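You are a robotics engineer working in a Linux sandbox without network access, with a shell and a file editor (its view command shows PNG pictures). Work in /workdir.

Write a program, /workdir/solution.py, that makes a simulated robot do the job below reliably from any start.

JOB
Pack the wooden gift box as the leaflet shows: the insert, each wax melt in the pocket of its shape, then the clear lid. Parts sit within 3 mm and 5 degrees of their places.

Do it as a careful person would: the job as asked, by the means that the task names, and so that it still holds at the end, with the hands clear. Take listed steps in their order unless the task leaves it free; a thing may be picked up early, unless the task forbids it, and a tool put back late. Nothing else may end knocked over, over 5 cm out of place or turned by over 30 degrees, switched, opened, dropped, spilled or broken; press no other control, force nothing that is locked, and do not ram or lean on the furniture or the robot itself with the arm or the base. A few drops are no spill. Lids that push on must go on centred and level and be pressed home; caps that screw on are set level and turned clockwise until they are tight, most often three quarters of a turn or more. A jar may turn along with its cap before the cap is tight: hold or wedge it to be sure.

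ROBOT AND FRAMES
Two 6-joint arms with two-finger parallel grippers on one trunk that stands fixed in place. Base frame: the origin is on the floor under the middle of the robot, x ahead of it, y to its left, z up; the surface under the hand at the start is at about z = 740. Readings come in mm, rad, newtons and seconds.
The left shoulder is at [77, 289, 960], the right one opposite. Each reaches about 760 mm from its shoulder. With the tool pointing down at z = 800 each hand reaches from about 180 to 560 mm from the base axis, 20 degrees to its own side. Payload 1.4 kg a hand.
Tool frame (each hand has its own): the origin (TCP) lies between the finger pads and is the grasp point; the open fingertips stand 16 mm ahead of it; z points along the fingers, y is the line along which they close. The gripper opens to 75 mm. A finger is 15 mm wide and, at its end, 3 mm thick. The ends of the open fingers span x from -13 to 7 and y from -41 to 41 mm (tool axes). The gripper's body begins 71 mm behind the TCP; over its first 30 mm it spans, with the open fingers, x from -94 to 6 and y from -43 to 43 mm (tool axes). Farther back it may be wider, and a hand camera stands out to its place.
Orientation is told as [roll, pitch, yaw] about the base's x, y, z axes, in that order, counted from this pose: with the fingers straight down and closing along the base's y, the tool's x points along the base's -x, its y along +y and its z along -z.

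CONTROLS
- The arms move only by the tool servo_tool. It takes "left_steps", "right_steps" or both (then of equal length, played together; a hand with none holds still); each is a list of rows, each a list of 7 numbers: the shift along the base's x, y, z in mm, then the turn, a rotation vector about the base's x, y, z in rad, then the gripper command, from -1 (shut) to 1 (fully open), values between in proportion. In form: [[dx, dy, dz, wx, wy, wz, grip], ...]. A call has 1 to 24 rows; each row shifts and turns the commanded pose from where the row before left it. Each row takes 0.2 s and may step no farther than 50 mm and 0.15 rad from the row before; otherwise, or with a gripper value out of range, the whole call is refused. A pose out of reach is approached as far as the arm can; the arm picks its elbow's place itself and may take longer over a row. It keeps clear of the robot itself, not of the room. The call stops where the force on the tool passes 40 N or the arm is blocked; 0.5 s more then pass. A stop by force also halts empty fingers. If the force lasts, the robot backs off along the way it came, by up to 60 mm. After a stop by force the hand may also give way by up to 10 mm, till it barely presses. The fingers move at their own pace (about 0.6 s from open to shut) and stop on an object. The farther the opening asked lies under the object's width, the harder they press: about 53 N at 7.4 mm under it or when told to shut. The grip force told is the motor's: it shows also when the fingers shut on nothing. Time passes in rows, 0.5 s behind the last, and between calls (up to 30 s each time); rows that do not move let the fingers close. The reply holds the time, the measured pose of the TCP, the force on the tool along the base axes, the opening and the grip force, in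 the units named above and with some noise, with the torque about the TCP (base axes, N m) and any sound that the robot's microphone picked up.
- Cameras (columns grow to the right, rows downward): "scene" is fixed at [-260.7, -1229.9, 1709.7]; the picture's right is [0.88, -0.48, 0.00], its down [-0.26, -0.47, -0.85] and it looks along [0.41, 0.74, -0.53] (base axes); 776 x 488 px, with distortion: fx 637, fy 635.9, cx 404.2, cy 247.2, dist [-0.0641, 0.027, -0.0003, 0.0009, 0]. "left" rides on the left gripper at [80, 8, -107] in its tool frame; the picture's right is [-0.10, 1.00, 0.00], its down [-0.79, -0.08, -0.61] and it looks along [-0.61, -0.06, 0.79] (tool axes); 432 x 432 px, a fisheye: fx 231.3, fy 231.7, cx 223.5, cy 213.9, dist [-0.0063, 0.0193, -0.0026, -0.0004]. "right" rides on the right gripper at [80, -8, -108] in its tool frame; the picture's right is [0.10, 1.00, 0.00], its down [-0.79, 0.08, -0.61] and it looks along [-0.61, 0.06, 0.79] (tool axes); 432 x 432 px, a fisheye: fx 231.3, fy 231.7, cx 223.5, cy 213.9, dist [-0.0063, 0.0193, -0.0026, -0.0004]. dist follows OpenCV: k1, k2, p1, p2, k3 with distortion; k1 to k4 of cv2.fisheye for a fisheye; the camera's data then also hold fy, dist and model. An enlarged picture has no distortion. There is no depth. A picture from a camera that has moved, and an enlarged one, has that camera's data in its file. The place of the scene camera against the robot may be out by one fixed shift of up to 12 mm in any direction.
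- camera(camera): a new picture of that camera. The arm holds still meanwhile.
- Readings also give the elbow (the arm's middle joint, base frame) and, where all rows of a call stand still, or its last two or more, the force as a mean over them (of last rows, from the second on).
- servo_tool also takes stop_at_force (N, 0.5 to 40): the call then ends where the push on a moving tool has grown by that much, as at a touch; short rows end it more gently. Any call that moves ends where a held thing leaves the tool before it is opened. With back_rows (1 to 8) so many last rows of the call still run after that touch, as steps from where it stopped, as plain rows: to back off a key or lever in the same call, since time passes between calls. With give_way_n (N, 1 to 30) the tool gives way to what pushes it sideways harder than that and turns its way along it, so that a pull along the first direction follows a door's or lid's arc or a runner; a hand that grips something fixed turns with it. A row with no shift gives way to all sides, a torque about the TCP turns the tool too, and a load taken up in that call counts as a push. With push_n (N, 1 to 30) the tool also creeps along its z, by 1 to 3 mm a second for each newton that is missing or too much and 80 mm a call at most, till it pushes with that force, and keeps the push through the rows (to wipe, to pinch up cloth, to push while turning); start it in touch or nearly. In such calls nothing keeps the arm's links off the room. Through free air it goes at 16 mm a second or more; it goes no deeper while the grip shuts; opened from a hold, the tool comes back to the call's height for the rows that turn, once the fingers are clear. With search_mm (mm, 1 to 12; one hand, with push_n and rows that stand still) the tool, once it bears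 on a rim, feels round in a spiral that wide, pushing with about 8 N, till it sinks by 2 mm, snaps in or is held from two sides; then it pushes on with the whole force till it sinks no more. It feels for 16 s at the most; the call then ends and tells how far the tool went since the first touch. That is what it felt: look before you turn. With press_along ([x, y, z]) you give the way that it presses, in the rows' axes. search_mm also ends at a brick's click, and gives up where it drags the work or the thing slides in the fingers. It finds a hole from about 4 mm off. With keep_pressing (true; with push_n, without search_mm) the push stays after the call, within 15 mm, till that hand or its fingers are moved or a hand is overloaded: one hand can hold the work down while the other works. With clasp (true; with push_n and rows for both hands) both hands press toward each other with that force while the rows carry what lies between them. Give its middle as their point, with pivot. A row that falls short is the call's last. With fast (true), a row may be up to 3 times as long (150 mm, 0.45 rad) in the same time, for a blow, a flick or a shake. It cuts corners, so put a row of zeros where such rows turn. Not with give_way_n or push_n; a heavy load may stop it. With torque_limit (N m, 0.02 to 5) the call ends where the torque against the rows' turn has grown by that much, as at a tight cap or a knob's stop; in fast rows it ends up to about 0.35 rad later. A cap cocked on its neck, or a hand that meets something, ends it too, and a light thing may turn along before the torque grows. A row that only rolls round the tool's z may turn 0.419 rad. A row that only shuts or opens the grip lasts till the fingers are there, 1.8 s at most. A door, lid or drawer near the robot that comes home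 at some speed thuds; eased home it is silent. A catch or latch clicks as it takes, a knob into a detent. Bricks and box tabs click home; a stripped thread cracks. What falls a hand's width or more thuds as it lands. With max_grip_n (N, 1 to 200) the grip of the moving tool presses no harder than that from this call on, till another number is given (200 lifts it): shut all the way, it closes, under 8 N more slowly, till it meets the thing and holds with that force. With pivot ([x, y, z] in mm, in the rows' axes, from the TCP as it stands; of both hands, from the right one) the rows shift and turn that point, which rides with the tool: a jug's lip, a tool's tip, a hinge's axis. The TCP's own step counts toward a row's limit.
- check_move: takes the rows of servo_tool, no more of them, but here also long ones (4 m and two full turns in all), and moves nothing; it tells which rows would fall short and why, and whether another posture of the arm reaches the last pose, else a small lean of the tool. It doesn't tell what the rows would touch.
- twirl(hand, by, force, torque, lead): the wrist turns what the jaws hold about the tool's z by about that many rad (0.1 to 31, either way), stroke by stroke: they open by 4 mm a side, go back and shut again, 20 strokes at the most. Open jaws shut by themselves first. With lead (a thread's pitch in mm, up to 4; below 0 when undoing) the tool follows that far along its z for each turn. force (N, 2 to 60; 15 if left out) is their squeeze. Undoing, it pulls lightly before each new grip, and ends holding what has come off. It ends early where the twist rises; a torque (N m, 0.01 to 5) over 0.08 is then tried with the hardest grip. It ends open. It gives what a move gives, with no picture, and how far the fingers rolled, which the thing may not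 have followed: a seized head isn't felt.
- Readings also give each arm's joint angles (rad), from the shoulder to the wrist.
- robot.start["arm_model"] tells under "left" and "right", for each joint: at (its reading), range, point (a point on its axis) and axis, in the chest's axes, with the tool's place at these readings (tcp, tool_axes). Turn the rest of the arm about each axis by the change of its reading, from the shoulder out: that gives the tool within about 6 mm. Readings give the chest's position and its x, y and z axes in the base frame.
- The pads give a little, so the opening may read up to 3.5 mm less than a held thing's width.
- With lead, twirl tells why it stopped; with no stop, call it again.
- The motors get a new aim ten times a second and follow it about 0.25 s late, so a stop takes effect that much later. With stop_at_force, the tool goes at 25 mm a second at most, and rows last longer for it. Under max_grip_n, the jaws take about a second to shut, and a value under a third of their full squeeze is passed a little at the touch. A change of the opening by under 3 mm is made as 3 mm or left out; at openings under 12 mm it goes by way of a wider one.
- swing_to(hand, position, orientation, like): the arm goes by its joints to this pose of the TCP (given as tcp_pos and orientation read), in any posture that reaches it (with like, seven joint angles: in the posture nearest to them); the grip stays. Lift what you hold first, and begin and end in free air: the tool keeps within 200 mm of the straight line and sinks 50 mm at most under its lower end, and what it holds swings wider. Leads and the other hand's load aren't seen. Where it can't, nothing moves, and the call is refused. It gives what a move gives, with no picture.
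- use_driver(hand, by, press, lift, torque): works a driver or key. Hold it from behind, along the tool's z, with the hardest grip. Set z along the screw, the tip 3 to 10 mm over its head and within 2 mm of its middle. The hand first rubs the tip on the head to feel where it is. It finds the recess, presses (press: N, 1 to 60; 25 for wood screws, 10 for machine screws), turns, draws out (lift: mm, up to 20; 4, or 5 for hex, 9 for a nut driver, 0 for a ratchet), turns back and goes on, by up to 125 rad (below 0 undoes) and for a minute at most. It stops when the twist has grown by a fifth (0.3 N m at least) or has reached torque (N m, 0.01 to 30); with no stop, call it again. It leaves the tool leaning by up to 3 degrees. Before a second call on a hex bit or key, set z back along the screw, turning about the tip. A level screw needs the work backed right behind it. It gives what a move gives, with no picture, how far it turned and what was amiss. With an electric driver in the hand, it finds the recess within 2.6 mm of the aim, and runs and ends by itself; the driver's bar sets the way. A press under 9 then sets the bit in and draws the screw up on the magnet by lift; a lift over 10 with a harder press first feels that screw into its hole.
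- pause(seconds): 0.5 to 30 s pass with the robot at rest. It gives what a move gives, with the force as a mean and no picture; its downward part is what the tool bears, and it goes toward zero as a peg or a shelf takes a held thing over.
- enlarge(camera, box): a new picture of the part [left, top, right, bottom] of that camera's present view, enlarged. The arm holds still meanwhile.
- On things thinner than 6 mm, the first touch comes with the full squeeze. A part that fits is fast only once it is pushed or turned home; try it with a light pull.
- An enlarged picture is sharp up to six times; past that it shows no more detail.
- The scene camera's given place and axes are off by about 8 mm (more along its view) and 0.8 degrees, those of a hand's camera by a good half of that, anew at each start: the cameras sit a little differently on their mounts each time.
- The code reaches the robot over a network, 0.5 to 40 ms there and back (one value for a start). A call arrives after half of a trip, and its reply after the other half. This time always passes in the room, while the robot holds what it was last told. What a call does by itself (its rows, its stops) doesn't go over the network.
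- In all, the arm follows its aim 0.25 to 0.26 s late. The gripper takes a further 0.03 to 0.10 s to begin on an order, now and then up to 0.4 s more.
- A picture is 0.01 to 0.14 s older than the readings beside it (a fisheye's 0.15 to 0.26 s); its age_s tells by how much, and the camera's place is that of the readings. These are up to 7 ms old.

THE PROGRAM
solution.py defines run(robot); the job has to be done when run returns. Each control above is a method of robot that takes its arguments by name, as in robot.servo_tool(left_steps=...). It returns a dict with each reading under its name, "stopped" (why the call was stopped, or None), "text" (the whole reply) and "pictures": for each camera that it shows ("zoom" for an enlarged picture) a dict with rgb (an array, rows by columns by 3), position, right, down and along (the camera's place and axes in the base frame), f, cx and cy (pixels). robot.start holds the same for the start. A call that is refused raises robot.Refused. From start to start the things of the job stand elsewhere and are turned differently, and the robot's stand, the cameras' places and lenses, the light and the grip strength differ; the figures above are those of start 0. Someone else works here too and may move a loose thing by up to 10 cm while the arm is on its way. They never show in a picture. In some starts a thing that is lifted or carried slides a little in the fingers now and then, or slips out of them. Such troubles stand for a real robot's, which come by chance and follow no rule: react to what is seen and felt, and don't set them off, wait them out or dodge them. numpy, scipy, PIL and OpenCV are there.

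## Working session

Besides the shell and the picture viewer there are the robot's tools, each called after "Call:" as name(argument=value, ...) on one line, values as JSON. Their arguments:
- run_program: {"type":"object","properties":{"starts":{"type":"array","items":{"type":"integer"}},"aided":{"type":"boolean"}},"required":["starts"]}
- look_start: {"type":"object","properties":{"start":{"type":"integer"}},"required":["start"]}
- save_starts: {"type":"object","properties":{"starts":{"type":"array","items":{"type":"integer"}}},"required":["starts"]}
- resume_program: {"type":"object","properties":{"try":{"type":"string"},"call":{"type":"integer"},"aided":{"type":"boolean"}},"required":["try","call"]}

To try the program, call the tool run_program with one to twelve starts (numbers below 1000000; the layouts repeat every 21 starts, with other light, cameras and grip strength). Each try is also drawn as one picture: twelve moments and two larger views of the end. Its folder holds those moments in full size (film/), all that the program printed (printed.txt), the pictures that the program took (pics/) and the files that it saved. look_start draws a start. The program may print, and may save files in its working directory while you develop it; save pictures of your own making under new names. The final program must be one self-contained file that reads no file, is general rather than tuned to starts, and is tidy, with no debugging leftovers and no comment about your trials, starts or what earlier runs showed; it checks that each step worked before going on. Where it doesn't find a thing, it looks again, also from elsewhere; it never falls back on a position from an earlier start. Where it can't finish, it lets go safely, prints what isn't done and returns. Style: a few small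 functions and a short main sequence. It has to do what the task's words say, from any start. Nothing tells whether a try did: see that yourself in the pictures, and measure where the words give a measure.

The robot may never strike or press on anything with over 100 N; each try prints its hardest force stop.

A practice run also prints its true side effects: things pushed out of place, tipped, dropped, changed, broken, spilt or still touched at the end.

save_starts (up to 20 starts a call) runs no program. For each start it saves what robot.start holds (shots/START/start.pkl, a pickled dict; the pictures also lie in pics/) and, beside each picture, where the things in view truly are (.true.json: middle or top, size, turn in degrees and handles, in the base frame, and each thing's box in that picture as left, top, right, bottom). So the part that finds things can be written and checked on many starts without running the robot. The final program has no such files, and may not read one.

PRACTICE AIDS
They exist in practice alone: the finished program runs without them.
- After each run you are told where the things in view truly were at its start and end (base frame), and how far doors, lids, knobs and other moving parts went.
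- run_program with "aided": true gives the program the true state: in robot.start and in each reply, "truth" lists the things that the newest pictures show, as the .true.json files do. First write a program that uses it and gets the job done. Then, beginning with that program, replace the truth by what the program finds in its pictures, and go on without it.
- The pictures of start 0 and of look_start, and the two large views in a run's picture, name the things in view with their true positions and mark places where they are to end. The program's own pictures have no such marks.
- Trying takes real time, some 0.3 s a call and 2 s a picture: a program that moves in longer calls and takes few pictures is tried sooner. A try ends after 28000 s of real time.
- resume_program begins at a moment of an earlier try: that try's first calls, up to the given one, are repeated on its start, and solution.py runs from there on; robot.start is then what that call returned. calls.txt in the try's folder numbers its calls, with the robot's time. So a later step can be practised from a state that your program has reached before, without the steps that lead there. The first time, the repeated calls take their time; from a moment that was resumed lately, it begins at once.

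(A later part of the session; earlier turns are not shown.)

Call:
run_program(starts=[8], aided=true)

```text
start 8: the program ran to its end; ended at 2 s after 9 calls; force stops 0; side effects: none; picture: runs/003_start8/film.png
truly, at the start (base frame, mm): cream box insert middle [615.0, -217.0, 754.0], turned -3.0 degrees; pink heart wax melt middle [485.0, 8.0, 751.0], turned 118.0 degrees; orange hexagon wax melt middle [430.0, 195.0, 751.0], turned -70.0 degrees; yellow star wax melt middle [421.0, -74.0, 751.0], turned -43.0 degrees; blue drop wax melt middle [444.0, -156.0, 751.0], turned 130.0 degrees; green square wax melt middle [424.0, -249.0, 751.0], turned -57.0 degrees; purple triangle wax melt middle [472.0, 79.0, 751.0], turned 123.0 degrees; clear ribboned lid middle [595.0, 200.0, 767.0], turned -1.0 degrees; yellow mould band middle [443.0, 465.0, 746.0], turned -99.0 degrees; mould funnel middle [473.0, 365.0, 754.0], turned -80.0 degrees; red mould band middle [443.0, 565.0, 746.0], turned -85.0 degrees; pink mould half middle [578.0, 370.0, 786.0], turned -70.0 degrees; steel mould foot middle [558.0, 515.0, 757.0], turned -90.0 degrees; blue mould band middle [473.0, 665.0, 746.0], turned -78.0 degrees; pink mould half middle [578.0, 655.0, 786.0], turned 75.0 degrees; wooden gift box middle [618.0, -25.0, 749.0], turned -90.0 degrees
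truly, at the end (base frame, mm): cream box insert middle [615.0, -217.0, 754.0], turned -3.0 degrees; pink heart wax melt middle [485.0, 8.0, 751.0], turned 118.0 degrees; orange hexagon wax melt middle [430.0, 195.0, 751.0], turned -70.0 degrees; yellow star wax melt middle [421.0, -74.0, 751.0], turned -43.0 degrees; blue drop wax melt middle [444.0, -156.0, 751.0], turned 130.0 degrees; green square wax melt middle [424.0, -249.0, 751.0], turned -57.0 degrees; purple triangle wax melt middle [472.0, 79.0, 751.0], turned 123.0 degrees; clear ribboned lid middle [595.0, 200.0, 767.0], turned -1.0 degrees; red mould band middle [443.0, 565.0, 746.0], turned -85.0 degrees; yellow mould band middle [443.0, 465.0, 746.0], turned -99.0 degrees; blue mould band middle [473.0, 665.0, 746.0], turned -78.0 degrees; mould funnel middle [473.0, 365.0, 754.0], turned -80.0 degrees; steel mould foot middle [558.0, 515.0, 757.0], turned -90.0 degrees; pink mould half middle [578.0, 655.0, 786.0], turned 75.0 degrees; pink mould half middle [578.0, 370.0, 786.0], turned -70.0 degrees; pin stand middle [563.0, 750.0, 767.0], turned -90.0 degrees
8.0, 655.0, 786.0], 'size': [29.0, 50.0, 92.0], 'yaw': 75.0, 'tilt': 0, 'foot_top_z': [740.0, 832.0]}, {'name': 'pink mould half', 'centre': [578.0, 370.0, 786.0], 'size': [29.0, 50.0, 92.0], 'yaw': -70.0, 'tilt': 0, 'foot_top_z': [740.0, 832.0]}, {'name': 'pin stand', 'centre': [563.0, 750.0, 767.0], 'size': [70.0, 70.0, 55.0], 'yaw': -90.0, 'tilt': 0, 'foot_top_z': [740.0, 795.0]}]
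{'position': array([ 380.4, -661.5, 1316.1]), 'right': array([ 0.9891, -0.1474,  0.    ]), 'down': array([-0.0874, -0.5865, -0.8052]), 'along': array([ 0.1186,  0.7964, -0.593 ]), 'f': 900.7, 'cx': 111.2, 'cy': 353.1, 'age_s': 0.039, 'rgb': (487, 776, 3)} 1.58 times; it has an f, cx and cy of its own
{'position': array([ 380.4, -661.5, 1316.1]), 'right': array([ 0.9891, -0.1474,  0.    ]), 'down': array([-0.0874, -0.5865, -0.8052]), 'along': array([ 0.1186,  0.7964, -0.593 ]), 'f': 2089.3, 'cx': -694.7, 'cy': 289.1, 'age_s': 0.049, 'rgb': (487, 776, 3)} 3.66 times; it has an f, cx and cy of its own
{'position': array([ 380.4, -661.5, 1316.1]), 'right': array([ 0.9891, -0.1474,  0.    ]), 'down': array([-0.0874, -0.5865, -0.8052]), 'along': array([ 0.1186,  0.7964, -0.593 ]), 'f': 1934.9, 'cx': 58.0, 'cy': -282.1, 'age_s': 0.046, 'rgb': (487, 776, 3)} 3.39 times; it has an f, cx and cy of its own
{'position': array([ 380.4, -661.5, 1316.1]), 'right': array([ 0.9891, -0.1474,  0.    ]), 'down': array([-0.0874, -0.5865, -0.8052]), 'along': array([ 0.1186,  0.7964, -0.593 ]), 'f': 1965.9, 'cx': -14.2, 'cy': 129.1, 'age_s': 0.043, 'rgb': (487, 776, 3)} 3.45 times; it has an f, cx and cy of its own
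{'position': array([ 380.4, -661.5, 1316.1]), 'right': array([ 0.9891, -0.1474,  0.    ]), 'down': array([-0.0874, -0.5865, -0.8052]), 'along': array([ 0.1186,  0.7964, -0.593 ]), 'f': 2589.9, 'cx': 155.9, 'cy': 550.9, 'age_s': 0.029, 'rgb': (487, 776, 3)} 4.54 times; it has an f, cx and cy of its own
{'position': array([ 196.2, -255.6, 1141.9]), 'right': array([-0.0972,  0.9952,  0.0038]), 'down': array([0.7849, 0.0744, 0.6152]), 'along': array([ 0.612 ,  0.0628, -0.7884]), 'f': 417.7, 'cx': 273.3, 'cy': 250.3, 'age_s': 0.255, 'rgb': (432, 432, 3)} 1.81 times; it has an f, cx and cy of its own
{'position': array([ 196.2, -255.6, 1141.9]), 'right': array([-0.0973,  0.9952,  0.0038]), 'down': array([0.7849, 0.0744, 0.6152]), 'along': array([ 0.6119,  0.0628, -0.7884]), 'f': 100.7, 'cx': 215.8, 'cy': 215.8, 'age_s': 0.232, 'rgb': (432, 432, 3)} 0.44 times; it has an f, cx and cy of its own
```

```bash
cd /workdir; ls -R runs/003_start8; cat runs/003_start8/calls.txt; head -c 1500 runs/003_start8/printed.txt; cd runs/003_start8/pics; python3 -c "
import cv2,glob,numpy as np
f=sorted(glob.glob('*zoom*.png')); print(f)
i=[cv2.imread(x) for x in f]
cv2.imwrite('/workdir/v/a.png',np.vstack([np.hstack(i[0:2]),np.hstack(i[2:4]),np.hstack([i[4],cv2.resize(np.hstack(i[5:7]),(776,388))[np.minimum(np.arange(487),387)]])]))"
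```

```text
runs/003_start8:
calls.txt
film
film.png
pics
printed.txt
solution.py

runs/003_start8/film:
00_0s.png
01_0s.png
02_0s.png
03_2s.png
04_2s.png
05_2s.png
06_2s.png
07_2s.png
08_2s.png
09_2s.png
10_2s.png
11_2s.png

runs/003_start8/pics:
000_left.json
000_left.png
000_right.json
000_right.png
000_scene.json
000_scene.png
002_scene.json
002_scene.png
003_zoom.json
003_zoom.png
004_zoom.json
004_zoom.png
005_zoom.json
005_zoom.png
006_zoom.json
006_zoom.png
007_zoom.json
007_zoom.png
008_zoom.json
008_zoom.png
009_zoom.json
009_zoom.png
1 1.7 s servo_tool
2 1.7 s camera
3 1.8 s enlarge
4 1.8 s enlarge
5 1.8 s enlarge
6 1.8 s enlarge
7 1.9 s enlarge
8 1.9 s enlarge
9 1.9 s enlarge
dict_keys(['stopped', 'text', 'taken', 'truth', 'pictures'])
[{'name': 'cream box insert', 'centre': [615.0, -217.0, 754.0], 'size': [190.0, 124.0, 28.0], 'yaw': -3.0, 'tilt': 0, 'foot_top_z': [740.0, 768.0]}, {'name': 'pink heart wax melt', 'centre': [485.0, 8.0, 751.0], 'size': [36.0, 34.0, 22.0], 'yaw': 118.0, 'tilt': 0, 'foot_top_z': [740.0, 762.0]}, {'name': 'orange hexagon wax melt', 'centre': [430.0, 195.0, 751.0], 'size': [39.0, 34.0, 22.0], 'yaw': -70.0, 'tilt': 0, 'foot_top_z': [740.0, 762.0]}, {'name': 'yellow star wax melt', 'centre': [421.0, -74.0, 751.0], 'size': [39.0, 37.0, 22.0], 'yaw': -43.0, 'tilt': 0, 'foot_top_z': [740.0, 762.0]}, {'name': 'blue drop wax melt', 'centre': [444.0, -156.0, 751.0], 'size': [29.0, 40.0, 22.0], 'yaw': 130.0, 'tilt': 0, 'foot_top_z': [740.0, 762.0]}, {'name': 'green square wax melt', 'centre': [424.0, -249.0, 751.0], 'size': [33.0, 33.0, 22.0], 'yaw': -57.0, 'tilt': 0, 'foot_top_z': [740.0, 762.0]}, {'name': 'purple triangle wax melt', 'centre': [472.0, 79.0, 751.0], 'size': [38.0, 33.0, 22.0], 'yaw': 123.0, 'tilt': 0, 'foot_top_z': [740.0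, 762.0]}, {'name': 'clear ribboned lid', 'centre': [595.0, 200.0, 767.0], 'size': [212.0, 146.0, 54.0], 'yaw': -1.0, 'tilt': 0, 'foot_top_z': [740.0, 794.0]}, {'name': 'red mould band', 'centre': [443.0, 565.0, 746.0], 'size': [52.0, 44.0, 12.0], 'yaw': -85.0, 'tilt': 0, 'foot_top_z': [740.0, 752.0]}, {'name': 'yellow mould band', 'centre': [443.0, 465.0, 746.0], 'size': [57.0, 49.0, 12.0], 'y['003_zoom.png', '004_zoom.png', '005_zoom.png', '006_zoom.png', '007_zoom.png', '008_zoom.png', '009_zoom.png']
```

View /workdir/v/a.png

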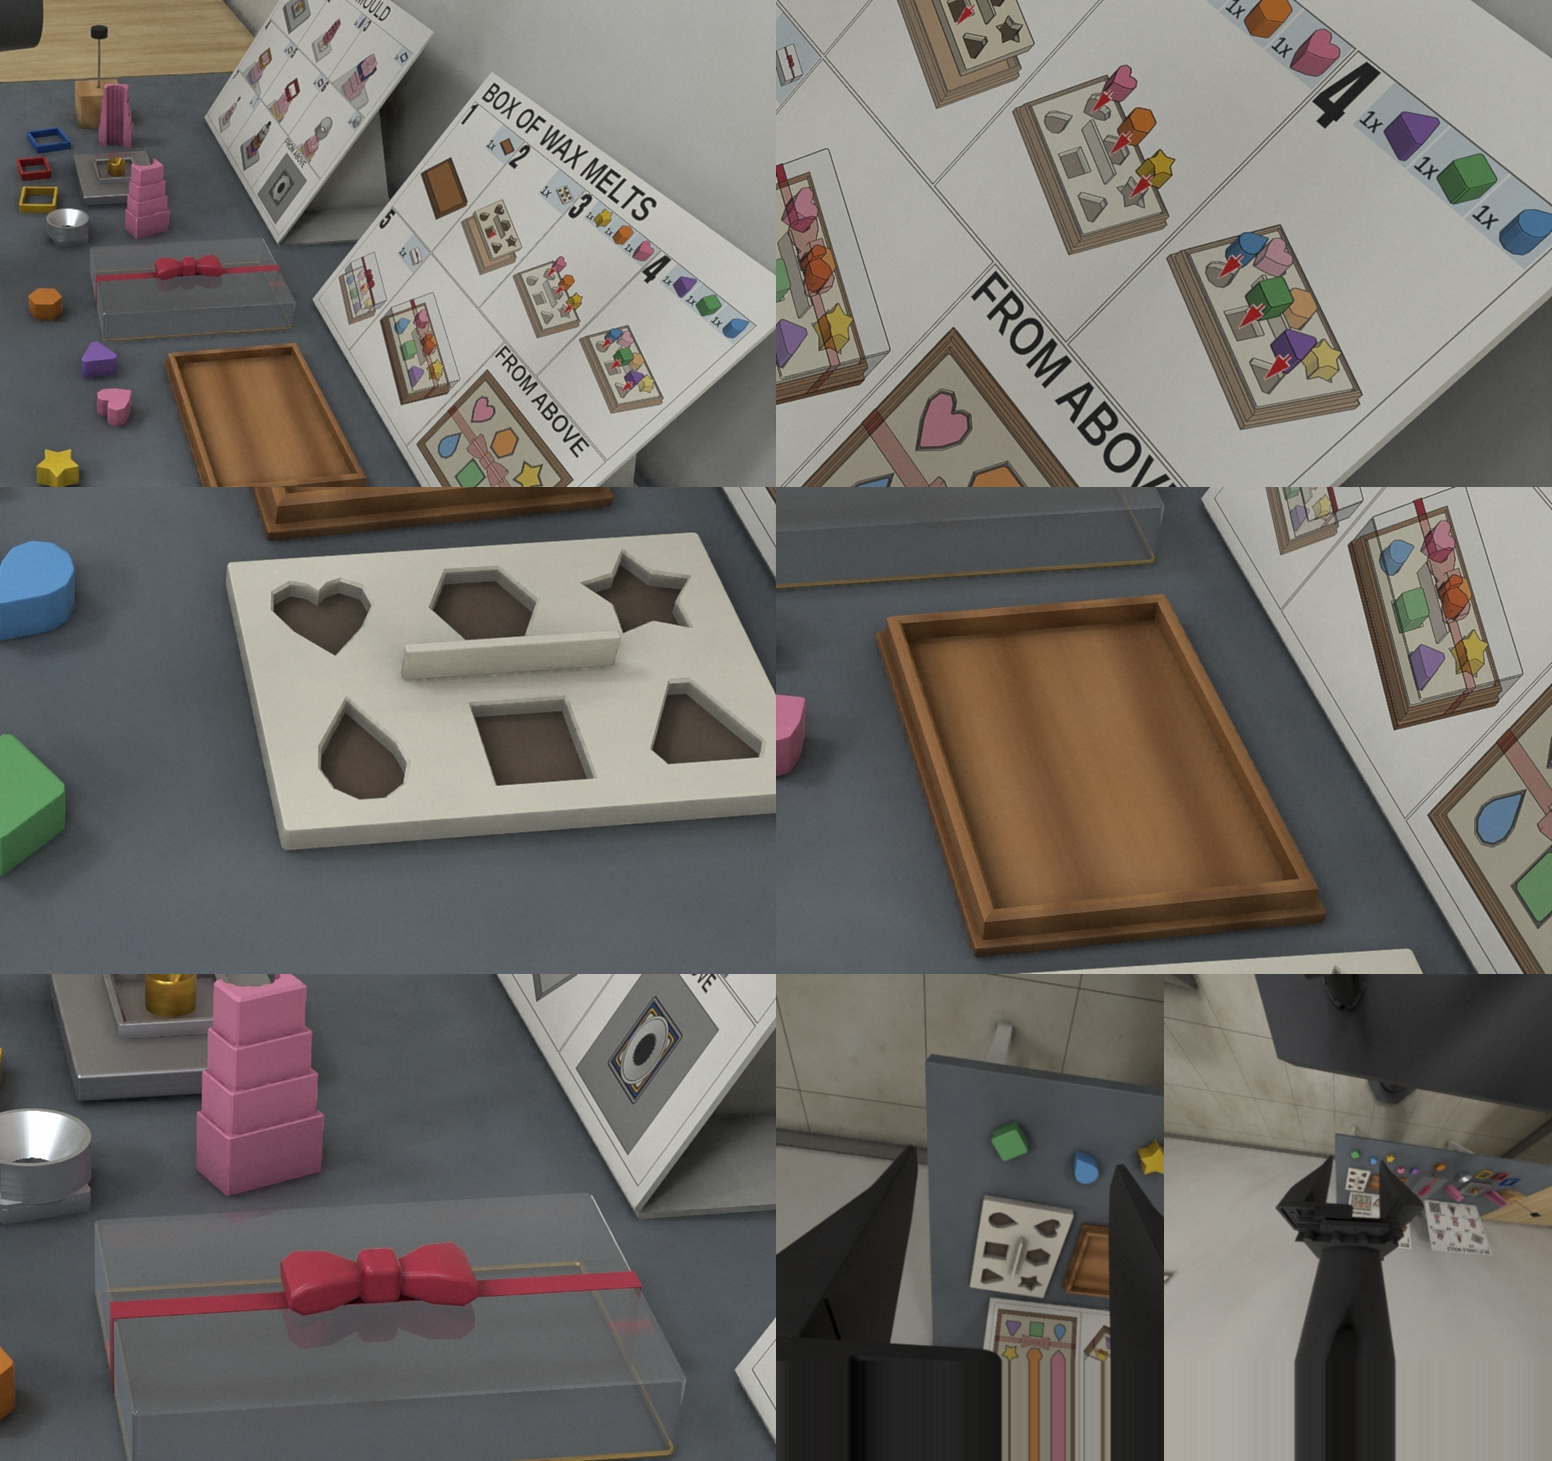

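View /workdir/runs/003_start8/film.png

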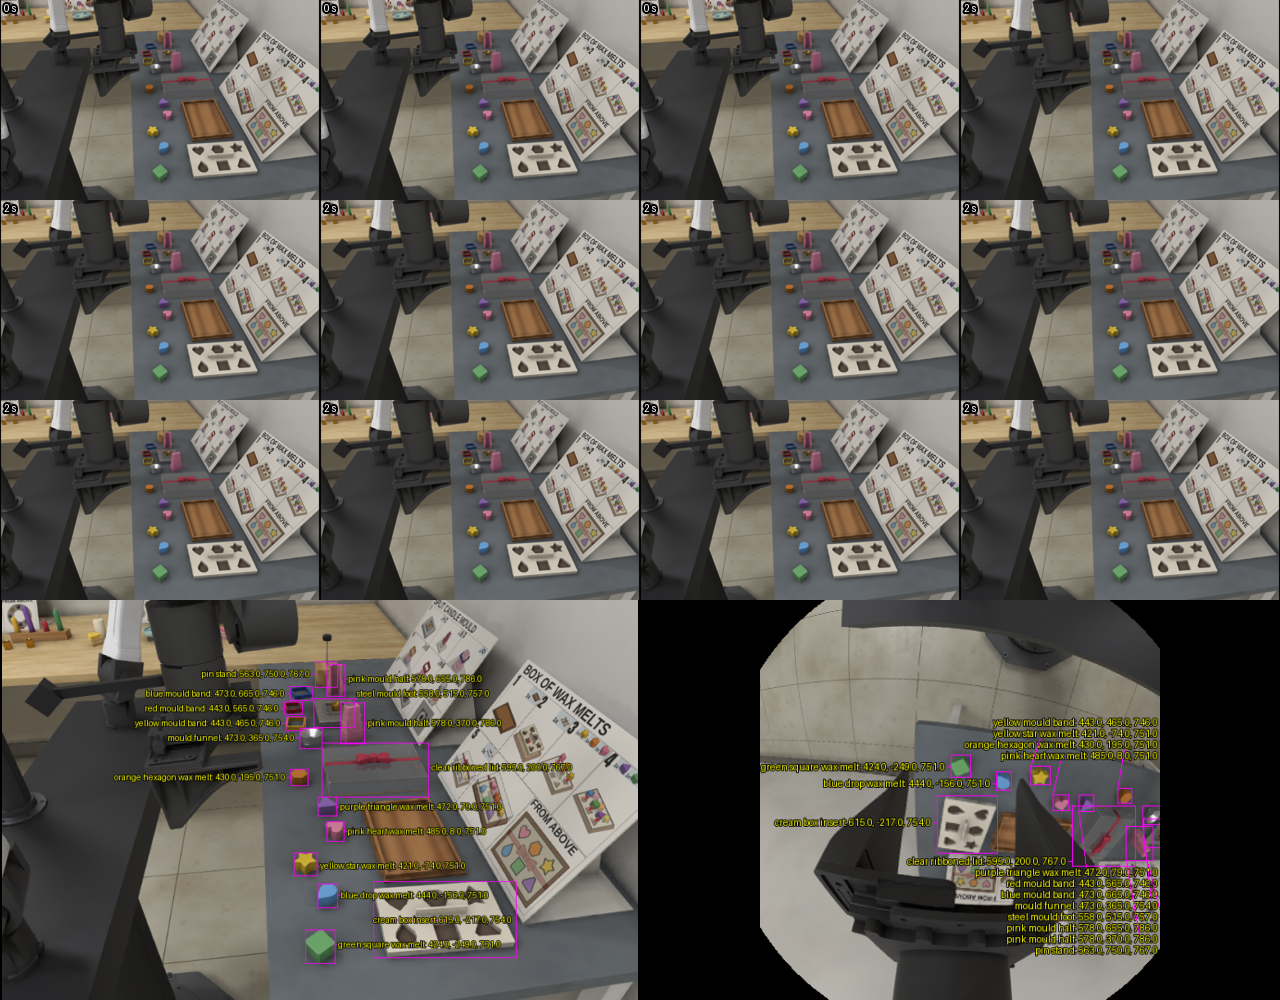

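```bash
cd /workdir
cat > solution.py <<'E'
import numpy as np, cv2
def proj(p,P):
    d=np.atleast_2d(P)-p['position']
    c=np.stack([d@p['right'],d@p['down'],d@p['along']],1)
    uv,_=cv2.projectPoints(c,np.zeros(3),np.zeros(3),np.array([[p['f'],0,p['cx']],[0,p['fy'],p['cy']],[0,0,1.]]),np.array(p['dist'],float))
    return uv[:,0]
def run(robot):
    s=robot.start
    dl=(np.array([250,480,1020])-s['left_tcp_pos'])/12; dr=(np.array([250,-480,1020])-s['right_tcp_pos'])/12
    robot.servo_tool(left_steps=[[*dl,0,0,0,1]]*12,right_steps=[[*dr,0,0,0,1]]*12)
    r=robot.camera(camera='scene'); p=r['pictures']['scene']
    for t in r['truth']:
        if not any(k in t['name'] for k in('wax','insert','lid','gift')): continue
        c=np.array(t['centre']); h=np.array(t['size'])/2+12; a=np.radians(t['yaw'])
        R=np.array([[np.cos(a),-np.sin(a),0],[np.sin(a),np.cos(a),0],[0,0,1]])
        P=np.array([[x,y,z] for x in(-1,1) for y in (-1,1) for z in (-1,1)])*h@R.T+c
        uv=proj(p,P)
        b=[*uv.min(0),*uv.max(0)]
        b=[int(np.clip(v,0,m)) for v,m in zip(b,[776,488,776,488])]
        try:
            z=robot.enlarge(camera='scene',box=b)
            print(t,z['text'])
        except robot.Refused as e: print('ref',e)
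E
```

```text
(no output)
```

Call:
run_program(starts=[19,8,5], aided=true)

```text
start 19: the program ran to its end; ended at 3 s after 10 calls; force stops 0; side effects: none; picture: runs/004_start19/film.png
truly, at the start (base frame, mm): cream box insert middle [616.0, -217.0, 754.0], turned 2.0 degrees; pink heart wax melt middle [464.0, -159.0, 751.0], turned -171.0 degrees; orange hexagon wax melt middle [405.0, 81.0, 751.0], turned 65.0 degrees; yellow star wax melt middle [424.0, -24.0, 751.0], turned 53.0 degrees; blue drop wax melt middle [396.0, 227.0, 751.0], turned -164.0 degrees; green square wax melt middle [407.0, -209.0, 751.0], turned -12.0 degrees; purple triangle wax melt middle [458.0, -95.0, 751.0], turned 154.0 degrees; clear ribboned lid middle [568.0, 180.0, 767.0], turned 3.0 degrees; mould funnel middle [473.0, 365.0, 754.0], turned -80.0 degrees; pink mould half middle [578.0, 370.0, 786.0], turned -70.0 degrees; yellow mould band middle [443.0, 465.0, 746.0], turned -99.0 degrees; wooden gift box middle [618.0, -25.0, 749.0], turned -90.0 degrees; steel mould foot middle [558.0, 515.0, 757.0], turned -90.0 degrees; red mould band middle [443.0, 565.0, 746.0], turned -85.0 degrees
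truly, at the end (base frame, mm): cream box insert middle [616.0, -217.0, 754.0], turned 2.0 degrees; pink heart wax melt middle [464.0, -159.0, 751.0], turned -171.0 degrees; orange hexagon wax melt middle [405.0, 81.0, 751.0], turned 65.0 degrees; yellow star wax melt middle [424.0, -24.0, 751.0], turned 53.0 degrees; blue drop wax melt middle [396.0, 227.0, 751.0], turned -164.0 degrees; green square wax melt middle [407.0, -209.0, 751.0], turned -12.0 degrees; purple triangle wax melt middle [458.0, -95.0, 751.0], turned 154.0 degrees; clear ribboned lid middle [568.0, 180.0, 767.0], turned 3.0 degrees; yellow mould band middle [443.0, 465.0, 746.0], turned -99.0 degrees; red mould band middle [443.0, 565.0, 746.0], turned -85.0 degrees; mould funnel middle [473.0, 365.0, 754.0], turned -80.0 degrees; blue mould band middle [473.0, 665.0, 746.0], turned -78.0 degrees; steel mould foot middle [558.0, 515.0, 757.0], turned -90.0 degrees; pink mould half middle [578.0, 370.0, 786.0], turned -70.0 degrees; pink mould half middle [578.0, 655.0, 786.0], turned 75.0 degrees
{'name': 'cream box insert', 'centre': [616.0, -217.0, 754.0], 'size': [190.0, 124.0, 28.0], 'yaw': 2.0, 'tilt': 0, 'foot_top_z': [740.0, 768.0]} 3.74 times; it has an f, cx and cy of its own
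{'name': 'pink heart wax melt', 'centre': [464.0, -159.0, 751.0], 'size': [36.0, 34.0, 22.0], 'yaw': -171.0, 'tilt': 0, 'foot_top_z': [740.0, 762.0]} 11.51 times; it has an f, cx and cy of its own
{'name': 'orange hexagon wax melt', 'centre': [405.0, 81.0, 751.0], 'size': [39.0, 34.0, 22.0], 'yaw': 65.0, 'tilt': 0, 'foot_top_z': [740.0, 762.0]} 8.98 times; it has an f, cx and cy of its own
{'name': 'yellow star wax melt', 'centre': [424.0, -24.0, 751.0], 'size': [39.0, 37.0, 22.0], 'yaw': 53.0, 'tilt': 0, 'foot_top_z': [740.0, 762.0]} 8.66 times; it has an f, cx and cy of its own
{'name': 'blue drop wax melt', 'centre': [396.0, 227.0, 751.0], 'size': [29.0, 40.0, 22.0], 'yaw': -164.0, 'tilt': 0, 'foot_top_z': [740.0, 762.0]} 12.40 times; it has an f, cx and cy of its own
{'name': 'green square wax melt', 'centre': [407.0, -209.0, 751.0], 'size': [33.0, 33.0, 22.0], 'yaw': -12.0, 'tilt': 0, 'foot_top_z': [740.0, 762.0]} 9.82 times; it has an f, cx and cy of its own
{'name': 'purple triangle wax melt', 'centre': [458.0, -95.0, 751.0], 'size': [38.0, 33.0, 22.0], 'yaw': 154.0, 'tilt': 0, 'foot_top_z': [740.0, 762.0]} 8.98 times; it has an f, cx and cy of its own
{'name': 'clear ribboned lid', 'centre': [568.0, 180.0, 767.0], 'size': [212.0, 146.0, 54.0], 'yaw': 3.0, 'tilt': 0, 'foot_top_z': [740.0, 794.0]} 3.34 times; it has an f, cx and cy of its own

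start 8: the program ran to its end; ended at 3 s after 10 calls; force stops 0; side effects: none; picture: runs/004_start8/film.png
truly, at the start (base frame, mm): cream box insert middle [615.0, -217.0, 754.0], turned -3.0 degrees; pink heart wax melt middle [485.0, 8.0, 751.0], turned 118.0 degrees; orange hexagon wax melt middle [430.0, 195.0, 751.0], turned -70.0 degrees; yellow star wax melt middle [421.0, -74.0, 751.0], turned -43.0 degrees; blue drop wax melt middle [444.0, -156.0, 751.0], turned 130.0 degrees; green square wax melt middle [424.0, -249.0, 751.0], turned -57.0 degrees; purple triangle wax melt middle [472.0, 79.0, 751.0], turned 123.0 degrees; clear ribboned lid middle [595.0, 200.0, 767.0], turned -1.0 degrees; yellow mould band middle [443.0, 465.0, 746.0], turned -99.0 degrees; mould funnel middle [473.0, 365.0, 754.0], turned -80.0 degrees; red mould band middle [443.0, 565.0, 746.0], turned -85.0 degrees; pink mould half middle [578.0, 370.0, 786.0], turned -70.0 degrees; steel mould foot middle [558.0, 515.0, 757.0], turned -90.0 degrees; blue mould band middle [473.0, 665.0, 746.0], turned -78.0 degrees; pink mould half middle [578.0, 655.0, 786.0], turned 75.0 degrees; wooden gift box middle [618.0, -25.0, 749.0], turned -90.0 degrees
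truly, at the end (base frame, mm): cream box insert middle [615.0, -217.0, 754.0], turned -3.0 degrees; pink heart wax melt middle [485.0, 8.0, 751.0], turned 118.0 degrees; orange hexagon wax melt middle [430.0, 195.0, 751.0], turned -70.0 degrees; yellow star wax melt middle [421.0, -74.0, 751.0], turned -43.0 degrees; blue drop wax melt middle [444.0, -156.0, 751.0], turned 130.0 degrees; green square wax melt middle [424.0, -249.0, 751.0], turned -57.0 degrees; purple triangle wax melt middle [472.0, 79.0, 751.0], turned 123.0 degrees; clear ribboned lid middle [595.0, 200.0, 767.0], turned -1.0 degrees; yellow mould band middle [443.0, 465.0, 746.0], turned -99.0 degrees; red mould band middle [443.0, 565.0, 746.0], turned -85.0 degrees; mould funnel middle [473.0, 365.0, 754.0], turned -80.0 degrees; blue mould band middle [473.0, 665.0, 746.0], turned -78.0 degrees; steel mould foot middle [558.0, 515.0, 757.0], turned -90.0 degrees; pink mould half middle [578.0, 370.0, 786.0], turned -70.0 degrees; pink mould half middle [578.0, 655.0, 786.0], turned 75.0 degrees
{'name': 'cream box insert', 'centre': [615.0, -217.0, 754.0], 'size': [190.0, 124.0, 28.0], 'yaw': -3.0, 'tilt': 0, 'foot_top_z': [740.0, 768.0]} 3.59 times; it has an f, cx and cy of its own
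{'name': 'pink heart wax melt', 'centre': [485.0, 8.0, 751.0], 'size': [36.0, 34.0, 22.0], 'yaw': 118.0, 'tilt': 0, 'foot_top_z': [740.0, 762.0]} 8.53 times; it has an f, cx and cy of its own
{'name': 'orange hexagon wax melt', 'centre': [430.0, 195.0, 751.0], 'size': [39.0, 34.0, 22.0], 'yaw': -70.0, 'tilt': 0, 'foot_top_z': [740.0, 762.0]} 10.34 times; it has an f, cx and cy of its own
{'name': 'yellow star wax melt', 'centre': [421.0, -74.0, 751.0], 'size': [39.0, 37.0, 22.0], 'yaw': -43.0, 'tilt': 0, 'foot_top_z': [740.0, 762.0]} 7.33 times; it has an f, cx and cy of its own
{'name': 'blue drop wax melt', 'centre': [444.0, -156.0, 751.0], 'size': [29.0, 40.0, 22.0], 'yaw': 130.0, 'tilt': 0, 'foot_top_z': [740.0, 762.0]} 6.69 times; it has an f, cx and cy of its own
{'name': 'green square wax melt', 'centre': [424.0, -249.0, 751.0], 'size': [33.0, 33.0, 22.0], 'yaw': -57.0, 'tilt': 0, 'foot_top_z': [740.0, 762.0]} 5.89 times; it has an f, cx and cy of its own
{'name': 'purple triangle wax melt', 'centre': [472.0, 79.0, 751.0], 'size': [38.0, 33.0, 22.0], 'yaw': 123.0, 'tilt': 0, 'foot_top_z': [740.0, 762.0]} 9.01 times; it has an f, cx and cy of its own
{'name': 'clear ribboned lid', 'centre': [595.0, 200.0, 767.0], 'size': [212.0, 146.0, 54.0], 'yaw': -1.0, 'tilt': 0, 'foot_top_z': [740.0, 794.0]} 5.10 times; it has an f, cx and cy of its own

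start 5: the program ran to its end; ended at 3 s after 10 calls; force stops 0; side effects: none; picture: runs/004_start5/film.png
truly, at the start (base frame, mm): cream box insert middle [576.0, -174.0, 754.0], turned 1.0 degrees; pink heart wax melt middle [518.0, -65.0, 751.0], turned 177.0 degrees; orange hexagon wax melt middle [469.0, 232.0, 751.0], turned -32.0 degrees; yellow star wax melt middle [486.0, 51.0, 751.0], turned 85.0 degrees; blue drop wax melt middle [524.0, 126.0, 751.0], turned -87.0 degrees; green square wax melt middle [431.0, -170.0, 751.0], turned 78.0 degrees; purple triangle wax melt middle [450.0, -18.0, 751.0], turned 21.0 degrees; clear ribboned lid middle [644.0, 262.0, 767.0], turned 16.0 degrees; mould funnel middle [523.0, 415.0, 754.0], turned -80.0 degrees; pink mould half middle [628.0, 420.0, 786.0], turned -70.0 degrees; yellow mould band middle [493.0, 515.0, 746.0], turned -99.0 degrees; wooden gift box middle [668.0, 25.0, 749.0], turned -90.0 degrees
truly, at the end (base frame, mm): cream box insert middle [576.0, -174.0, 754.0], turned 1.0 degrees; pink heart wax melt middle [518.0, -65.0, 751.0], turned 177.0 degrees; orange hexagon wax melt middle [469.0, 232.0, 751.0], turned -32.0 degrees; yellow star wax melt middle [486.0, 51.0, 751.0], turned 85.0 degrees; blue drop wax melt middle [524.0, 126.0, 751.0], turned -87.0 degrees; green square wax melt middle [431.0, -170.0, 751.0], turned 78.0 degrees; purple triangle wax melt middle [450.0, -18.0, 751.0], turned 21.0 degrees; clear ribboned lid middle [644.0, 262.0, 767.0], turned 16.0 degrees; yellow mould band middle [493.0, 515.0, 746.0], turned -99.0 degrees; mould funnel middle [523.0, 415.0, 754.0], turned -80.0 degrees; red mould band middle [493.0, 615.0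, 746.0], turned -85.0 degrees
{'name': 'cream box insert', 'centre': [576.0, -174.0, 754.0], 'size': [190.0, 124.0, 28.0], 'yaw': 1.0, 'tilt': 0, 'foot_top_z': [740.0, 768.0]} 3.08 times; it has an f, cx and cy of its own
{'name': 'pink heart wax melt', 'centre': [518.0, -65.0, 751.0], 'size': [36.0, 34.0, 22.0], 'yaw': 177.0, 'tilt': 0, 'foot_top_z': [740.0, 762.0]} 8.07 times; it has an f, cx and cy of its own
{'name': 'orange hexagon wax melt', 'centre': [469.0, 232.0, 751.0], 'size': [39.0, 34.0, 22.0], 'yaw': -32.0, 'tilt': 0, 'foot_top_z': [740.0, 762.0]} 10.12 times; it has an f, cx and cy of its own
{'name': 'yellow star wax melt', 'centre': [486.0, 51.0, 751.0], 'size': [39.0, 37.0, 22.0], 'yaw': 85.0, 'tilt': 0, 'foot_top_z': [740.0, 762.0]} 8.68 times; it has an f, cx and cy of its own
{'name': 'blue drop wax melt', 'centre': [524.0, 126.0, 751.0], 'size': [29.0, 40.0, 22.0], 'yaw': -87.0, 'tilt': 0, 'foot_top_z': [740.0, 762.0]} 9.53 times; it has an f, cx and cy of its own
{'name': 'green square wax melt', 'centre': [431.0, -170.0, 751.0], 'size': [33.0, 33.0, 22.0], 'yaw': 78.0, 'tilt': 0, 'foot_top_z': [740.0, 762.0]} 7.62 times; it has an f, cx and cy of its own
{'name': 'purple triangle wax melt', 'centre': [450.0, -18.0, 751.0], 'size': [38.0, 33.0, 22.0], 'yaw': 21.0, 'tilt': 0, 'foot_top_z': [740.0, 762.0]} 7.46 times; it has an f, cx and cy of its own
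{'name': 'clear ribboned lid', 'centre': [644.0, 262.0, 767.0], 'size': [212.0, 146.0, 54.0], 'yaw': 16.0, 'tilt': 0, 'foot_top_z': [740.0, 794.0]} 3.87 times; it has an f, cx and cy of its own
```

```bash
cd /workdir; cat > tl.py <<'E'
import numpy as np, cv2, json, glob, ast
def load(path):
    p=json.load(open(path.replace('.png','.json')))
    p={k:(np.array(v) if isinstance(v,list) else v) for k,v in p.items()}
    p['rgb']=cv2.imread(path)[:,:,::-1].copy()
    return p
def Rz(a):
    c,s=np.cos(a),np.sin(a); return np.array([[c,-s,0],[s,c,0],[0,0,1]])
def proj(p,P):
    d=np.asarray(P,float)-p['position']
    x,y,z=d@p['right'],d@p['down'],d@p['along']
    m=p.get('model'); k=p.get('dist')
    if m=='fisheye':
        r=np.hypot(x,y)+1e-12; t=np.arctan2(r,z); s=t*(1+k[0]*t**2+k[1]*t**4+k[2]*t**6+k[3]*t**8)/r; u,v=x*s,y*s
    else:
        u,v=x/z,y/z
        if m=='radial':
            r2=u*u+v*v; s=1+k[0]*r2+k[1]*r2*r2
            u,v=u*s+2*k[2]*u*v+k[3]*(r2+2*u*u),v*s+k[2]*(r2+2*v*v)+2*k[3]*u*v
    return np.stack([p['f']*u+p['cx'],p.get('fy',p['f'])*v+p['cy']],-1)
def rect(p,c,yaw,w,h,res):
    xs=(np.arange(int(w/res))+.5)*res-w/2; ys=h/2-(np.arange(int(h/res))+.5)*res
    X,Y=np.meshgrid(xs,ys); P=np.stack([X,Y,0*X],-1)@Rz(np.radians(yaw)).T+c
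    uv=proj(p,P).astype(np.float32)
    return cv2.remap(p['rgb'],uv[...,0],uv[...,1],cv2.INTER_CUBIC)
def save(name,im): cv2.imwrite('/workdir/v/'+name+'.png',np.ascontiguousarray(im[:,:,::-1]))
def grid(ims,n):
    h=max(i.shape[0] for i in ims); w=max(i.shape[1] for i in ims)
    ims=[np.pad(i,((0,h-i.shape[0]),(0,w-i.shape[1]),(0,0))) for i in ims]
    while len(ims)%n: ims.append(0*ims[0])
    return np.vstack([np.hstack(ims[i:i+n]) for i in range(0,len(ims),n)])
E
cat > /tmp/a.py <<'E'
import sys; sys.path.insert(0,'/workdir')
from tl import *
ims=[];big=[]
for s in (19,8):
    d=f'runs/004_start{s}/'
    T=[ast.literal_eval(l[:l.index('}')+1]) for l in open(d+'printed.txt') if l.startswith('{')]
    for t,f in zip(T,sorted(glob.glob(d+'pics/*zoom.png'))):
        p=load(f); c=np.array(t['centre'])
        if 'wax' in t['name']:
            c[2]=762; ims.append(rect(p,c,t['yaw'],70,70,.25))
        elif 'insert' in t['name']:
            c[2]=754; big.append(rect(p,c,t['yaw'],250,175,.3))
        else:
            c[2]=790; big.append(rect(p,c,t['yaw'],250,175,.3))
save('a',np.vstack([grid(ims,6)[:,:1666],grid(big,2)]))
E
python3 /tmp/a.py
```

```text
(no output)
```

View /workdir/v/a.png

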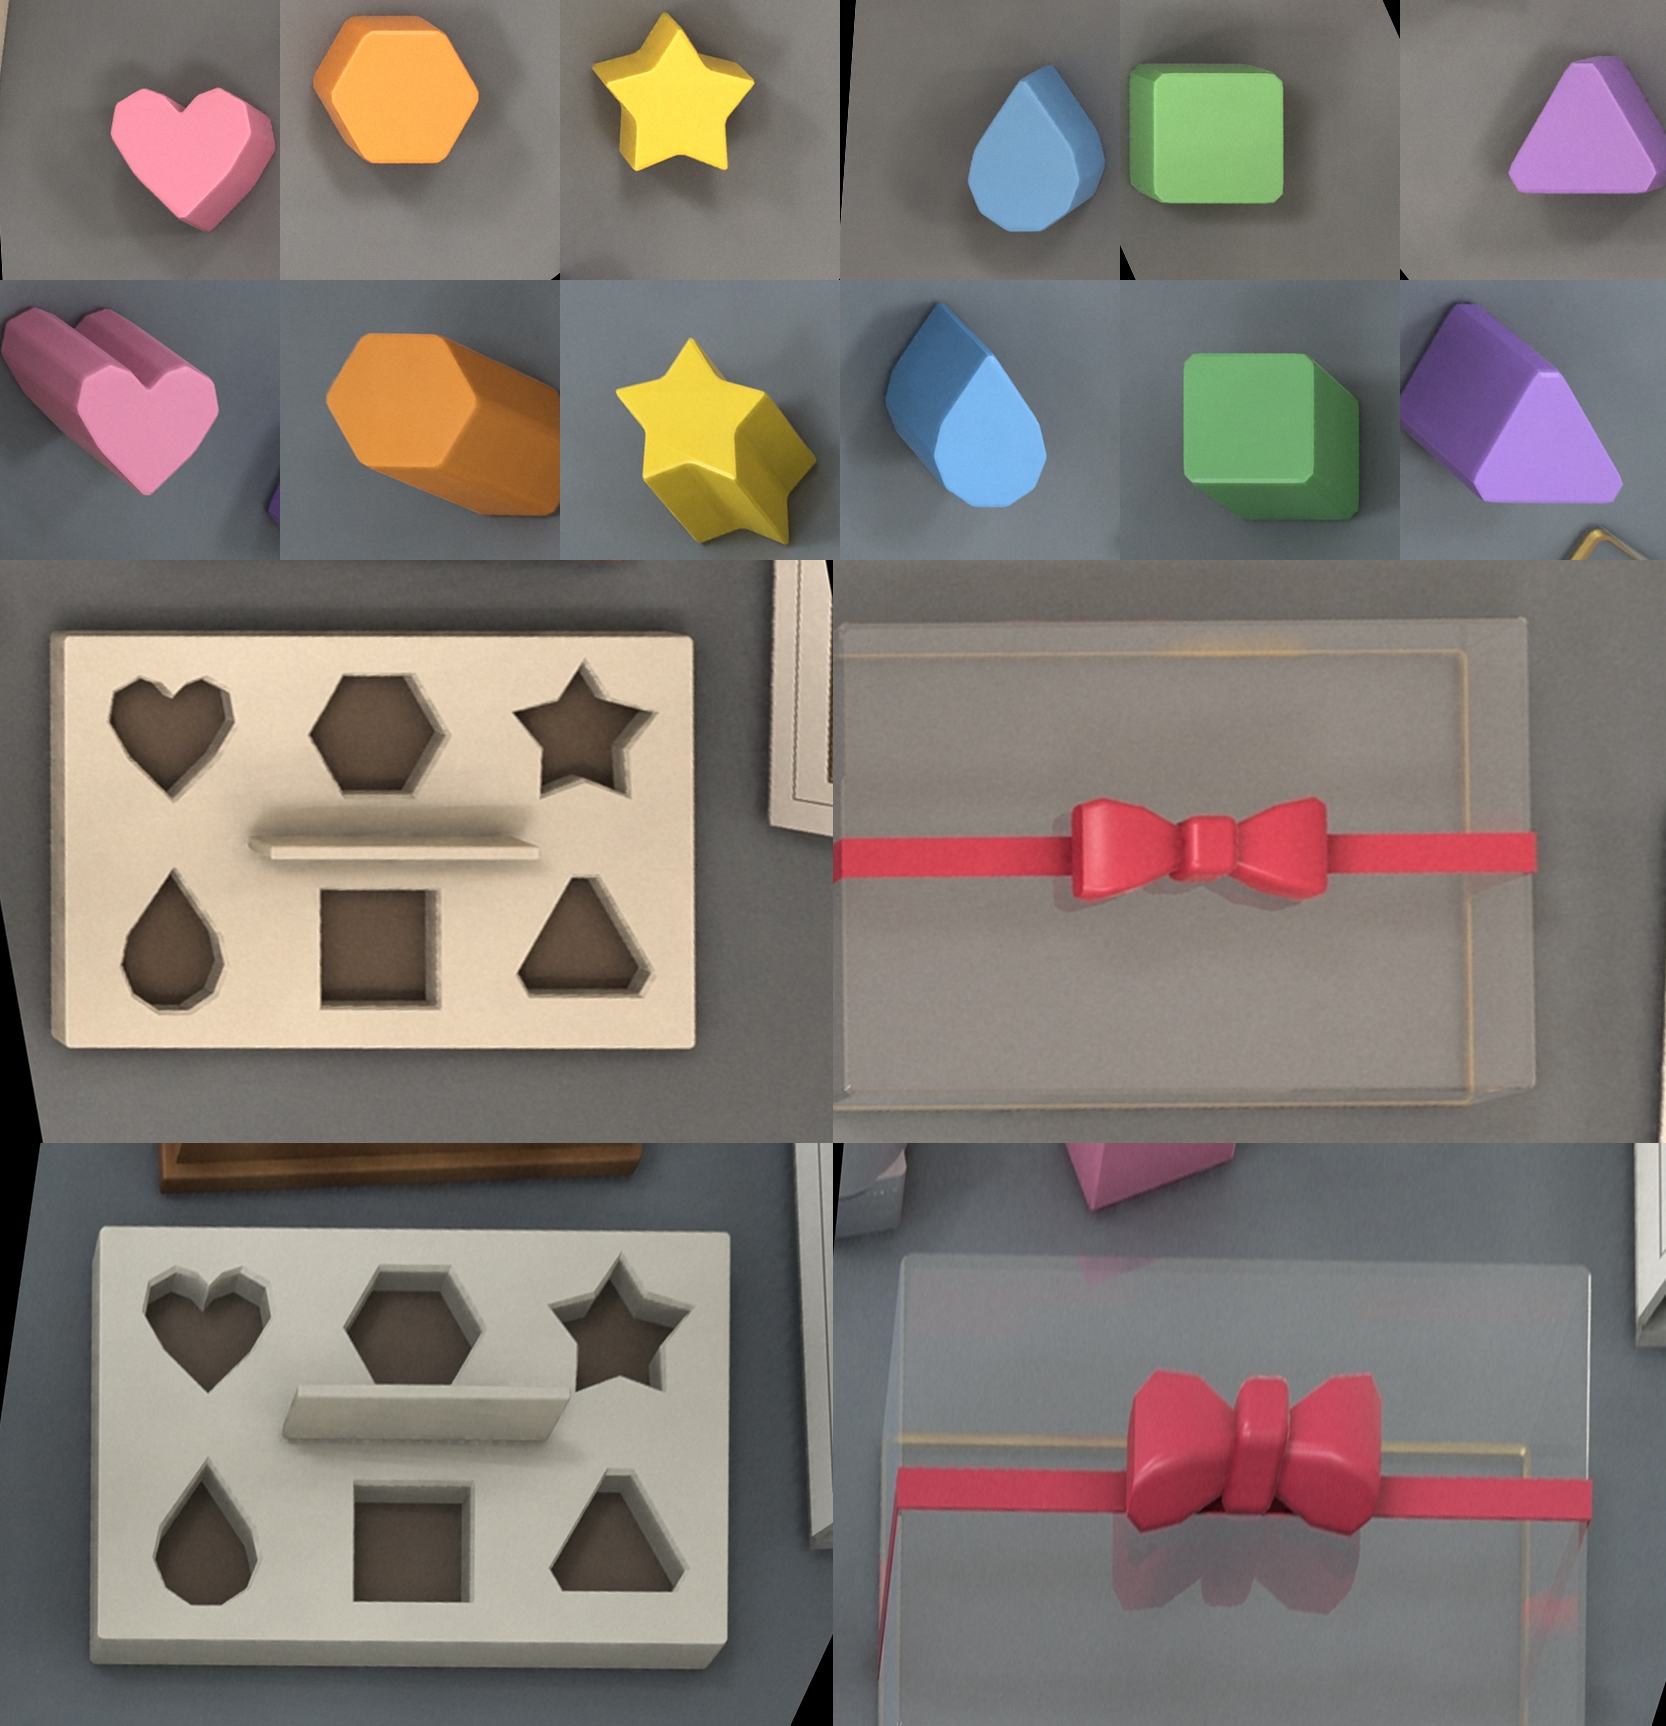

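```bash
cd /workdir; cat > /tmp/a.py <<'E'
import pickle, numpy as np
from scipy.spatial.transform import Rotation as Ro
np.set_printoptions(precision=3,suppress=True)
for s in (0,1,8):
  st=pickle.load(open(f'shots/{s}/start.pkl','rb'))
  for h in('left','right'):
    m=st['arm_model'][h]
    # zero configuration
    P=np.array(m['point']);A=np.array(m['axis']);T=np.array(m['tcp']);R=np.array(m['tool_axes']).T
    q0=np.array([0,0,0,np.pi/2,0,np.pi/2,0])
    for i in range(7):
        if i==2: continue
        r=Ro.from_rotvec(A[i]/np.linalg.norm(A[i])*(q0[i]-m['at'][i])).as_matrix()
        P[i+1:]=(P[i+1:]-P[i])@r.T+P[i]; A[i+1:]=A[i+1:]@r.T; T=r@(T-P[i])+P[i]; R=r@R
    print(s,h,P.round(1).tolist(),A.round(3).tolist(),T,R.round(3).tolist())
E
python3 /tmp/a.py
```

```text
0 left [[60.0, 300.0, -40.9], [80.0, 300.0, 0.0], [80.0, 300.0, 0.0], [80.0, 300.0, 264.0], [325.0, 300.0, 324.0], [398.9, 300.0, 363.5], [434.3, 300.0, 324.0]] [[0.0, 0.0, -1.0], [-0.0, 1.0, 0.0], [0.0, 0.0, 0.0], [-0.0, 1.0, -0.0], [-0.0, 1.0, -0.0], [-0.0, -0.0, 1.0], [-1.0, -0.0, -0.0]] [565.258 300.002 280.06 ] [[0.0, -0.0, 1.0], [-0.0, 1.0, 0.0], [-1.0, -0.0, 0.0]]
0 right [[60.0, -300.0, -40.9], [80.0, -300.0, 0.0], [80.0, -300.0, 0.0], [80.0, -299.9, 264.0], [325.0, -300.0, 324.0], [399.0, -299.9, 363.5], [434.3, -300.0, 324.0]] [[0.0, 0.0, 1.0], [-0.0, 1.0, 0.0], [0.0, 0.0, 0.0], [-0.0, 1.0, 0.0], [-0.0, 1.0, 0.0], [-0.0, -0.0, -1.0], [1.0, 0.0, 0.0]] [ 565.215 -299.99   279.98 ] [[0.0, -0.0, 1.0], [-0.0, 1.0, 0.0], [-1.0, -0.0, 0.0]]
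1 left [[60.0, 300.0, -40.9], [80.0, 299.9, -0.0], [80.0, 299.9, -0.0], [80.0, 299.9, 264.0], [325.0, 299.9, 323.9], [399.0, 300.0, 363.5], [434.3, 299.9, 323.9]] [[0.0, 0.0, -1.0], [0.0, 1.0, 0.0], [0.0, 0.0, 0.0], [0.0, 1.0, -0.0], [0.0, 1.0, 0.0], [0.0, -0.0, 1.0], [-1.0, 0.0, 0.0]] [565.317 299.979 279.937] [[-0.0, 0.0, 1.0], [-0.0, 1.0, -0.0], [-1.0, -0.0, -0.0]]
1 right [[60.0, -300.0, -40.9], [80.0, -299.9, -0.0], [80.0, -299.9, -0.0], [80.0, -300.0, 264.0], [325.0, -300.0, 324.0], [399.0, -300.0, 363.5], [434.3, -300.0, 324.0]] [[0.0, 0.0, 1.0], [0.0, 1.0, 0.0], [0.0, 0.0, 0.0], [0.0, 1.0, -0.0], [0.0, 1.0, 0.0], [-0.0, 0.0, -1.0], [1.0, -0.0, -0.0]] [ 565.281 -300.072  279.989] [[-0.0, 0.0, 1.0], [-0.0, 1.0, -0.0], [-1.0, -0.0, -0.0]]
8 left [[60.0, 300.0, -40.9], [80.0, 300.0, 0.0], [80.0, 300.0, 0.0], [80.0, 300.0, 264.0], [325.0, 299.9, 324.0], [399.0, 300.0, 363.5], [434.3, 300.0, 324.0]] [[0.0, 0.0, -1.0], [-0.0, 1.0, 0.0], [0.0, 0.0, 0.0], [-0.0, 1.0, 0.0], [-0.0, 1.0, 0.0], [0.0, 0.0, 1.0], [-1.0, -0.0, 0.0]] [565.273 300.023 279.935] [[-0.0, -0.0, 1.0], [-0.0, 1.0, 0.0], [-1.0, -0.0, -0.0]]
8 right [[60.0, -300.0, -40.9], [80.0, -299.9, 0.0], [80.0, -299.9, 0.0], [80.0, -300.0, 264.0], [325.0, -300.0, 324.0], [398.9, -300.0, 363.4], [434.3, -300.0, 323.9]] [[0.0, 0.0, 1.0], [-0.0, 1.0, 0.0], [0.0, 0.0, 0.0], [-0.0, 1.0, -0.0], [-0.0, 1.0, -0.0], [-0.0, -0.0, -1.0], [1.0, 0.0, -0.0]] [ 565.24  -299.941  279.918] [[-0.0, -0.0, 1.0], [0.0, 1.0, 0.0], [-1.0, -0.0, -0.0]]
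```

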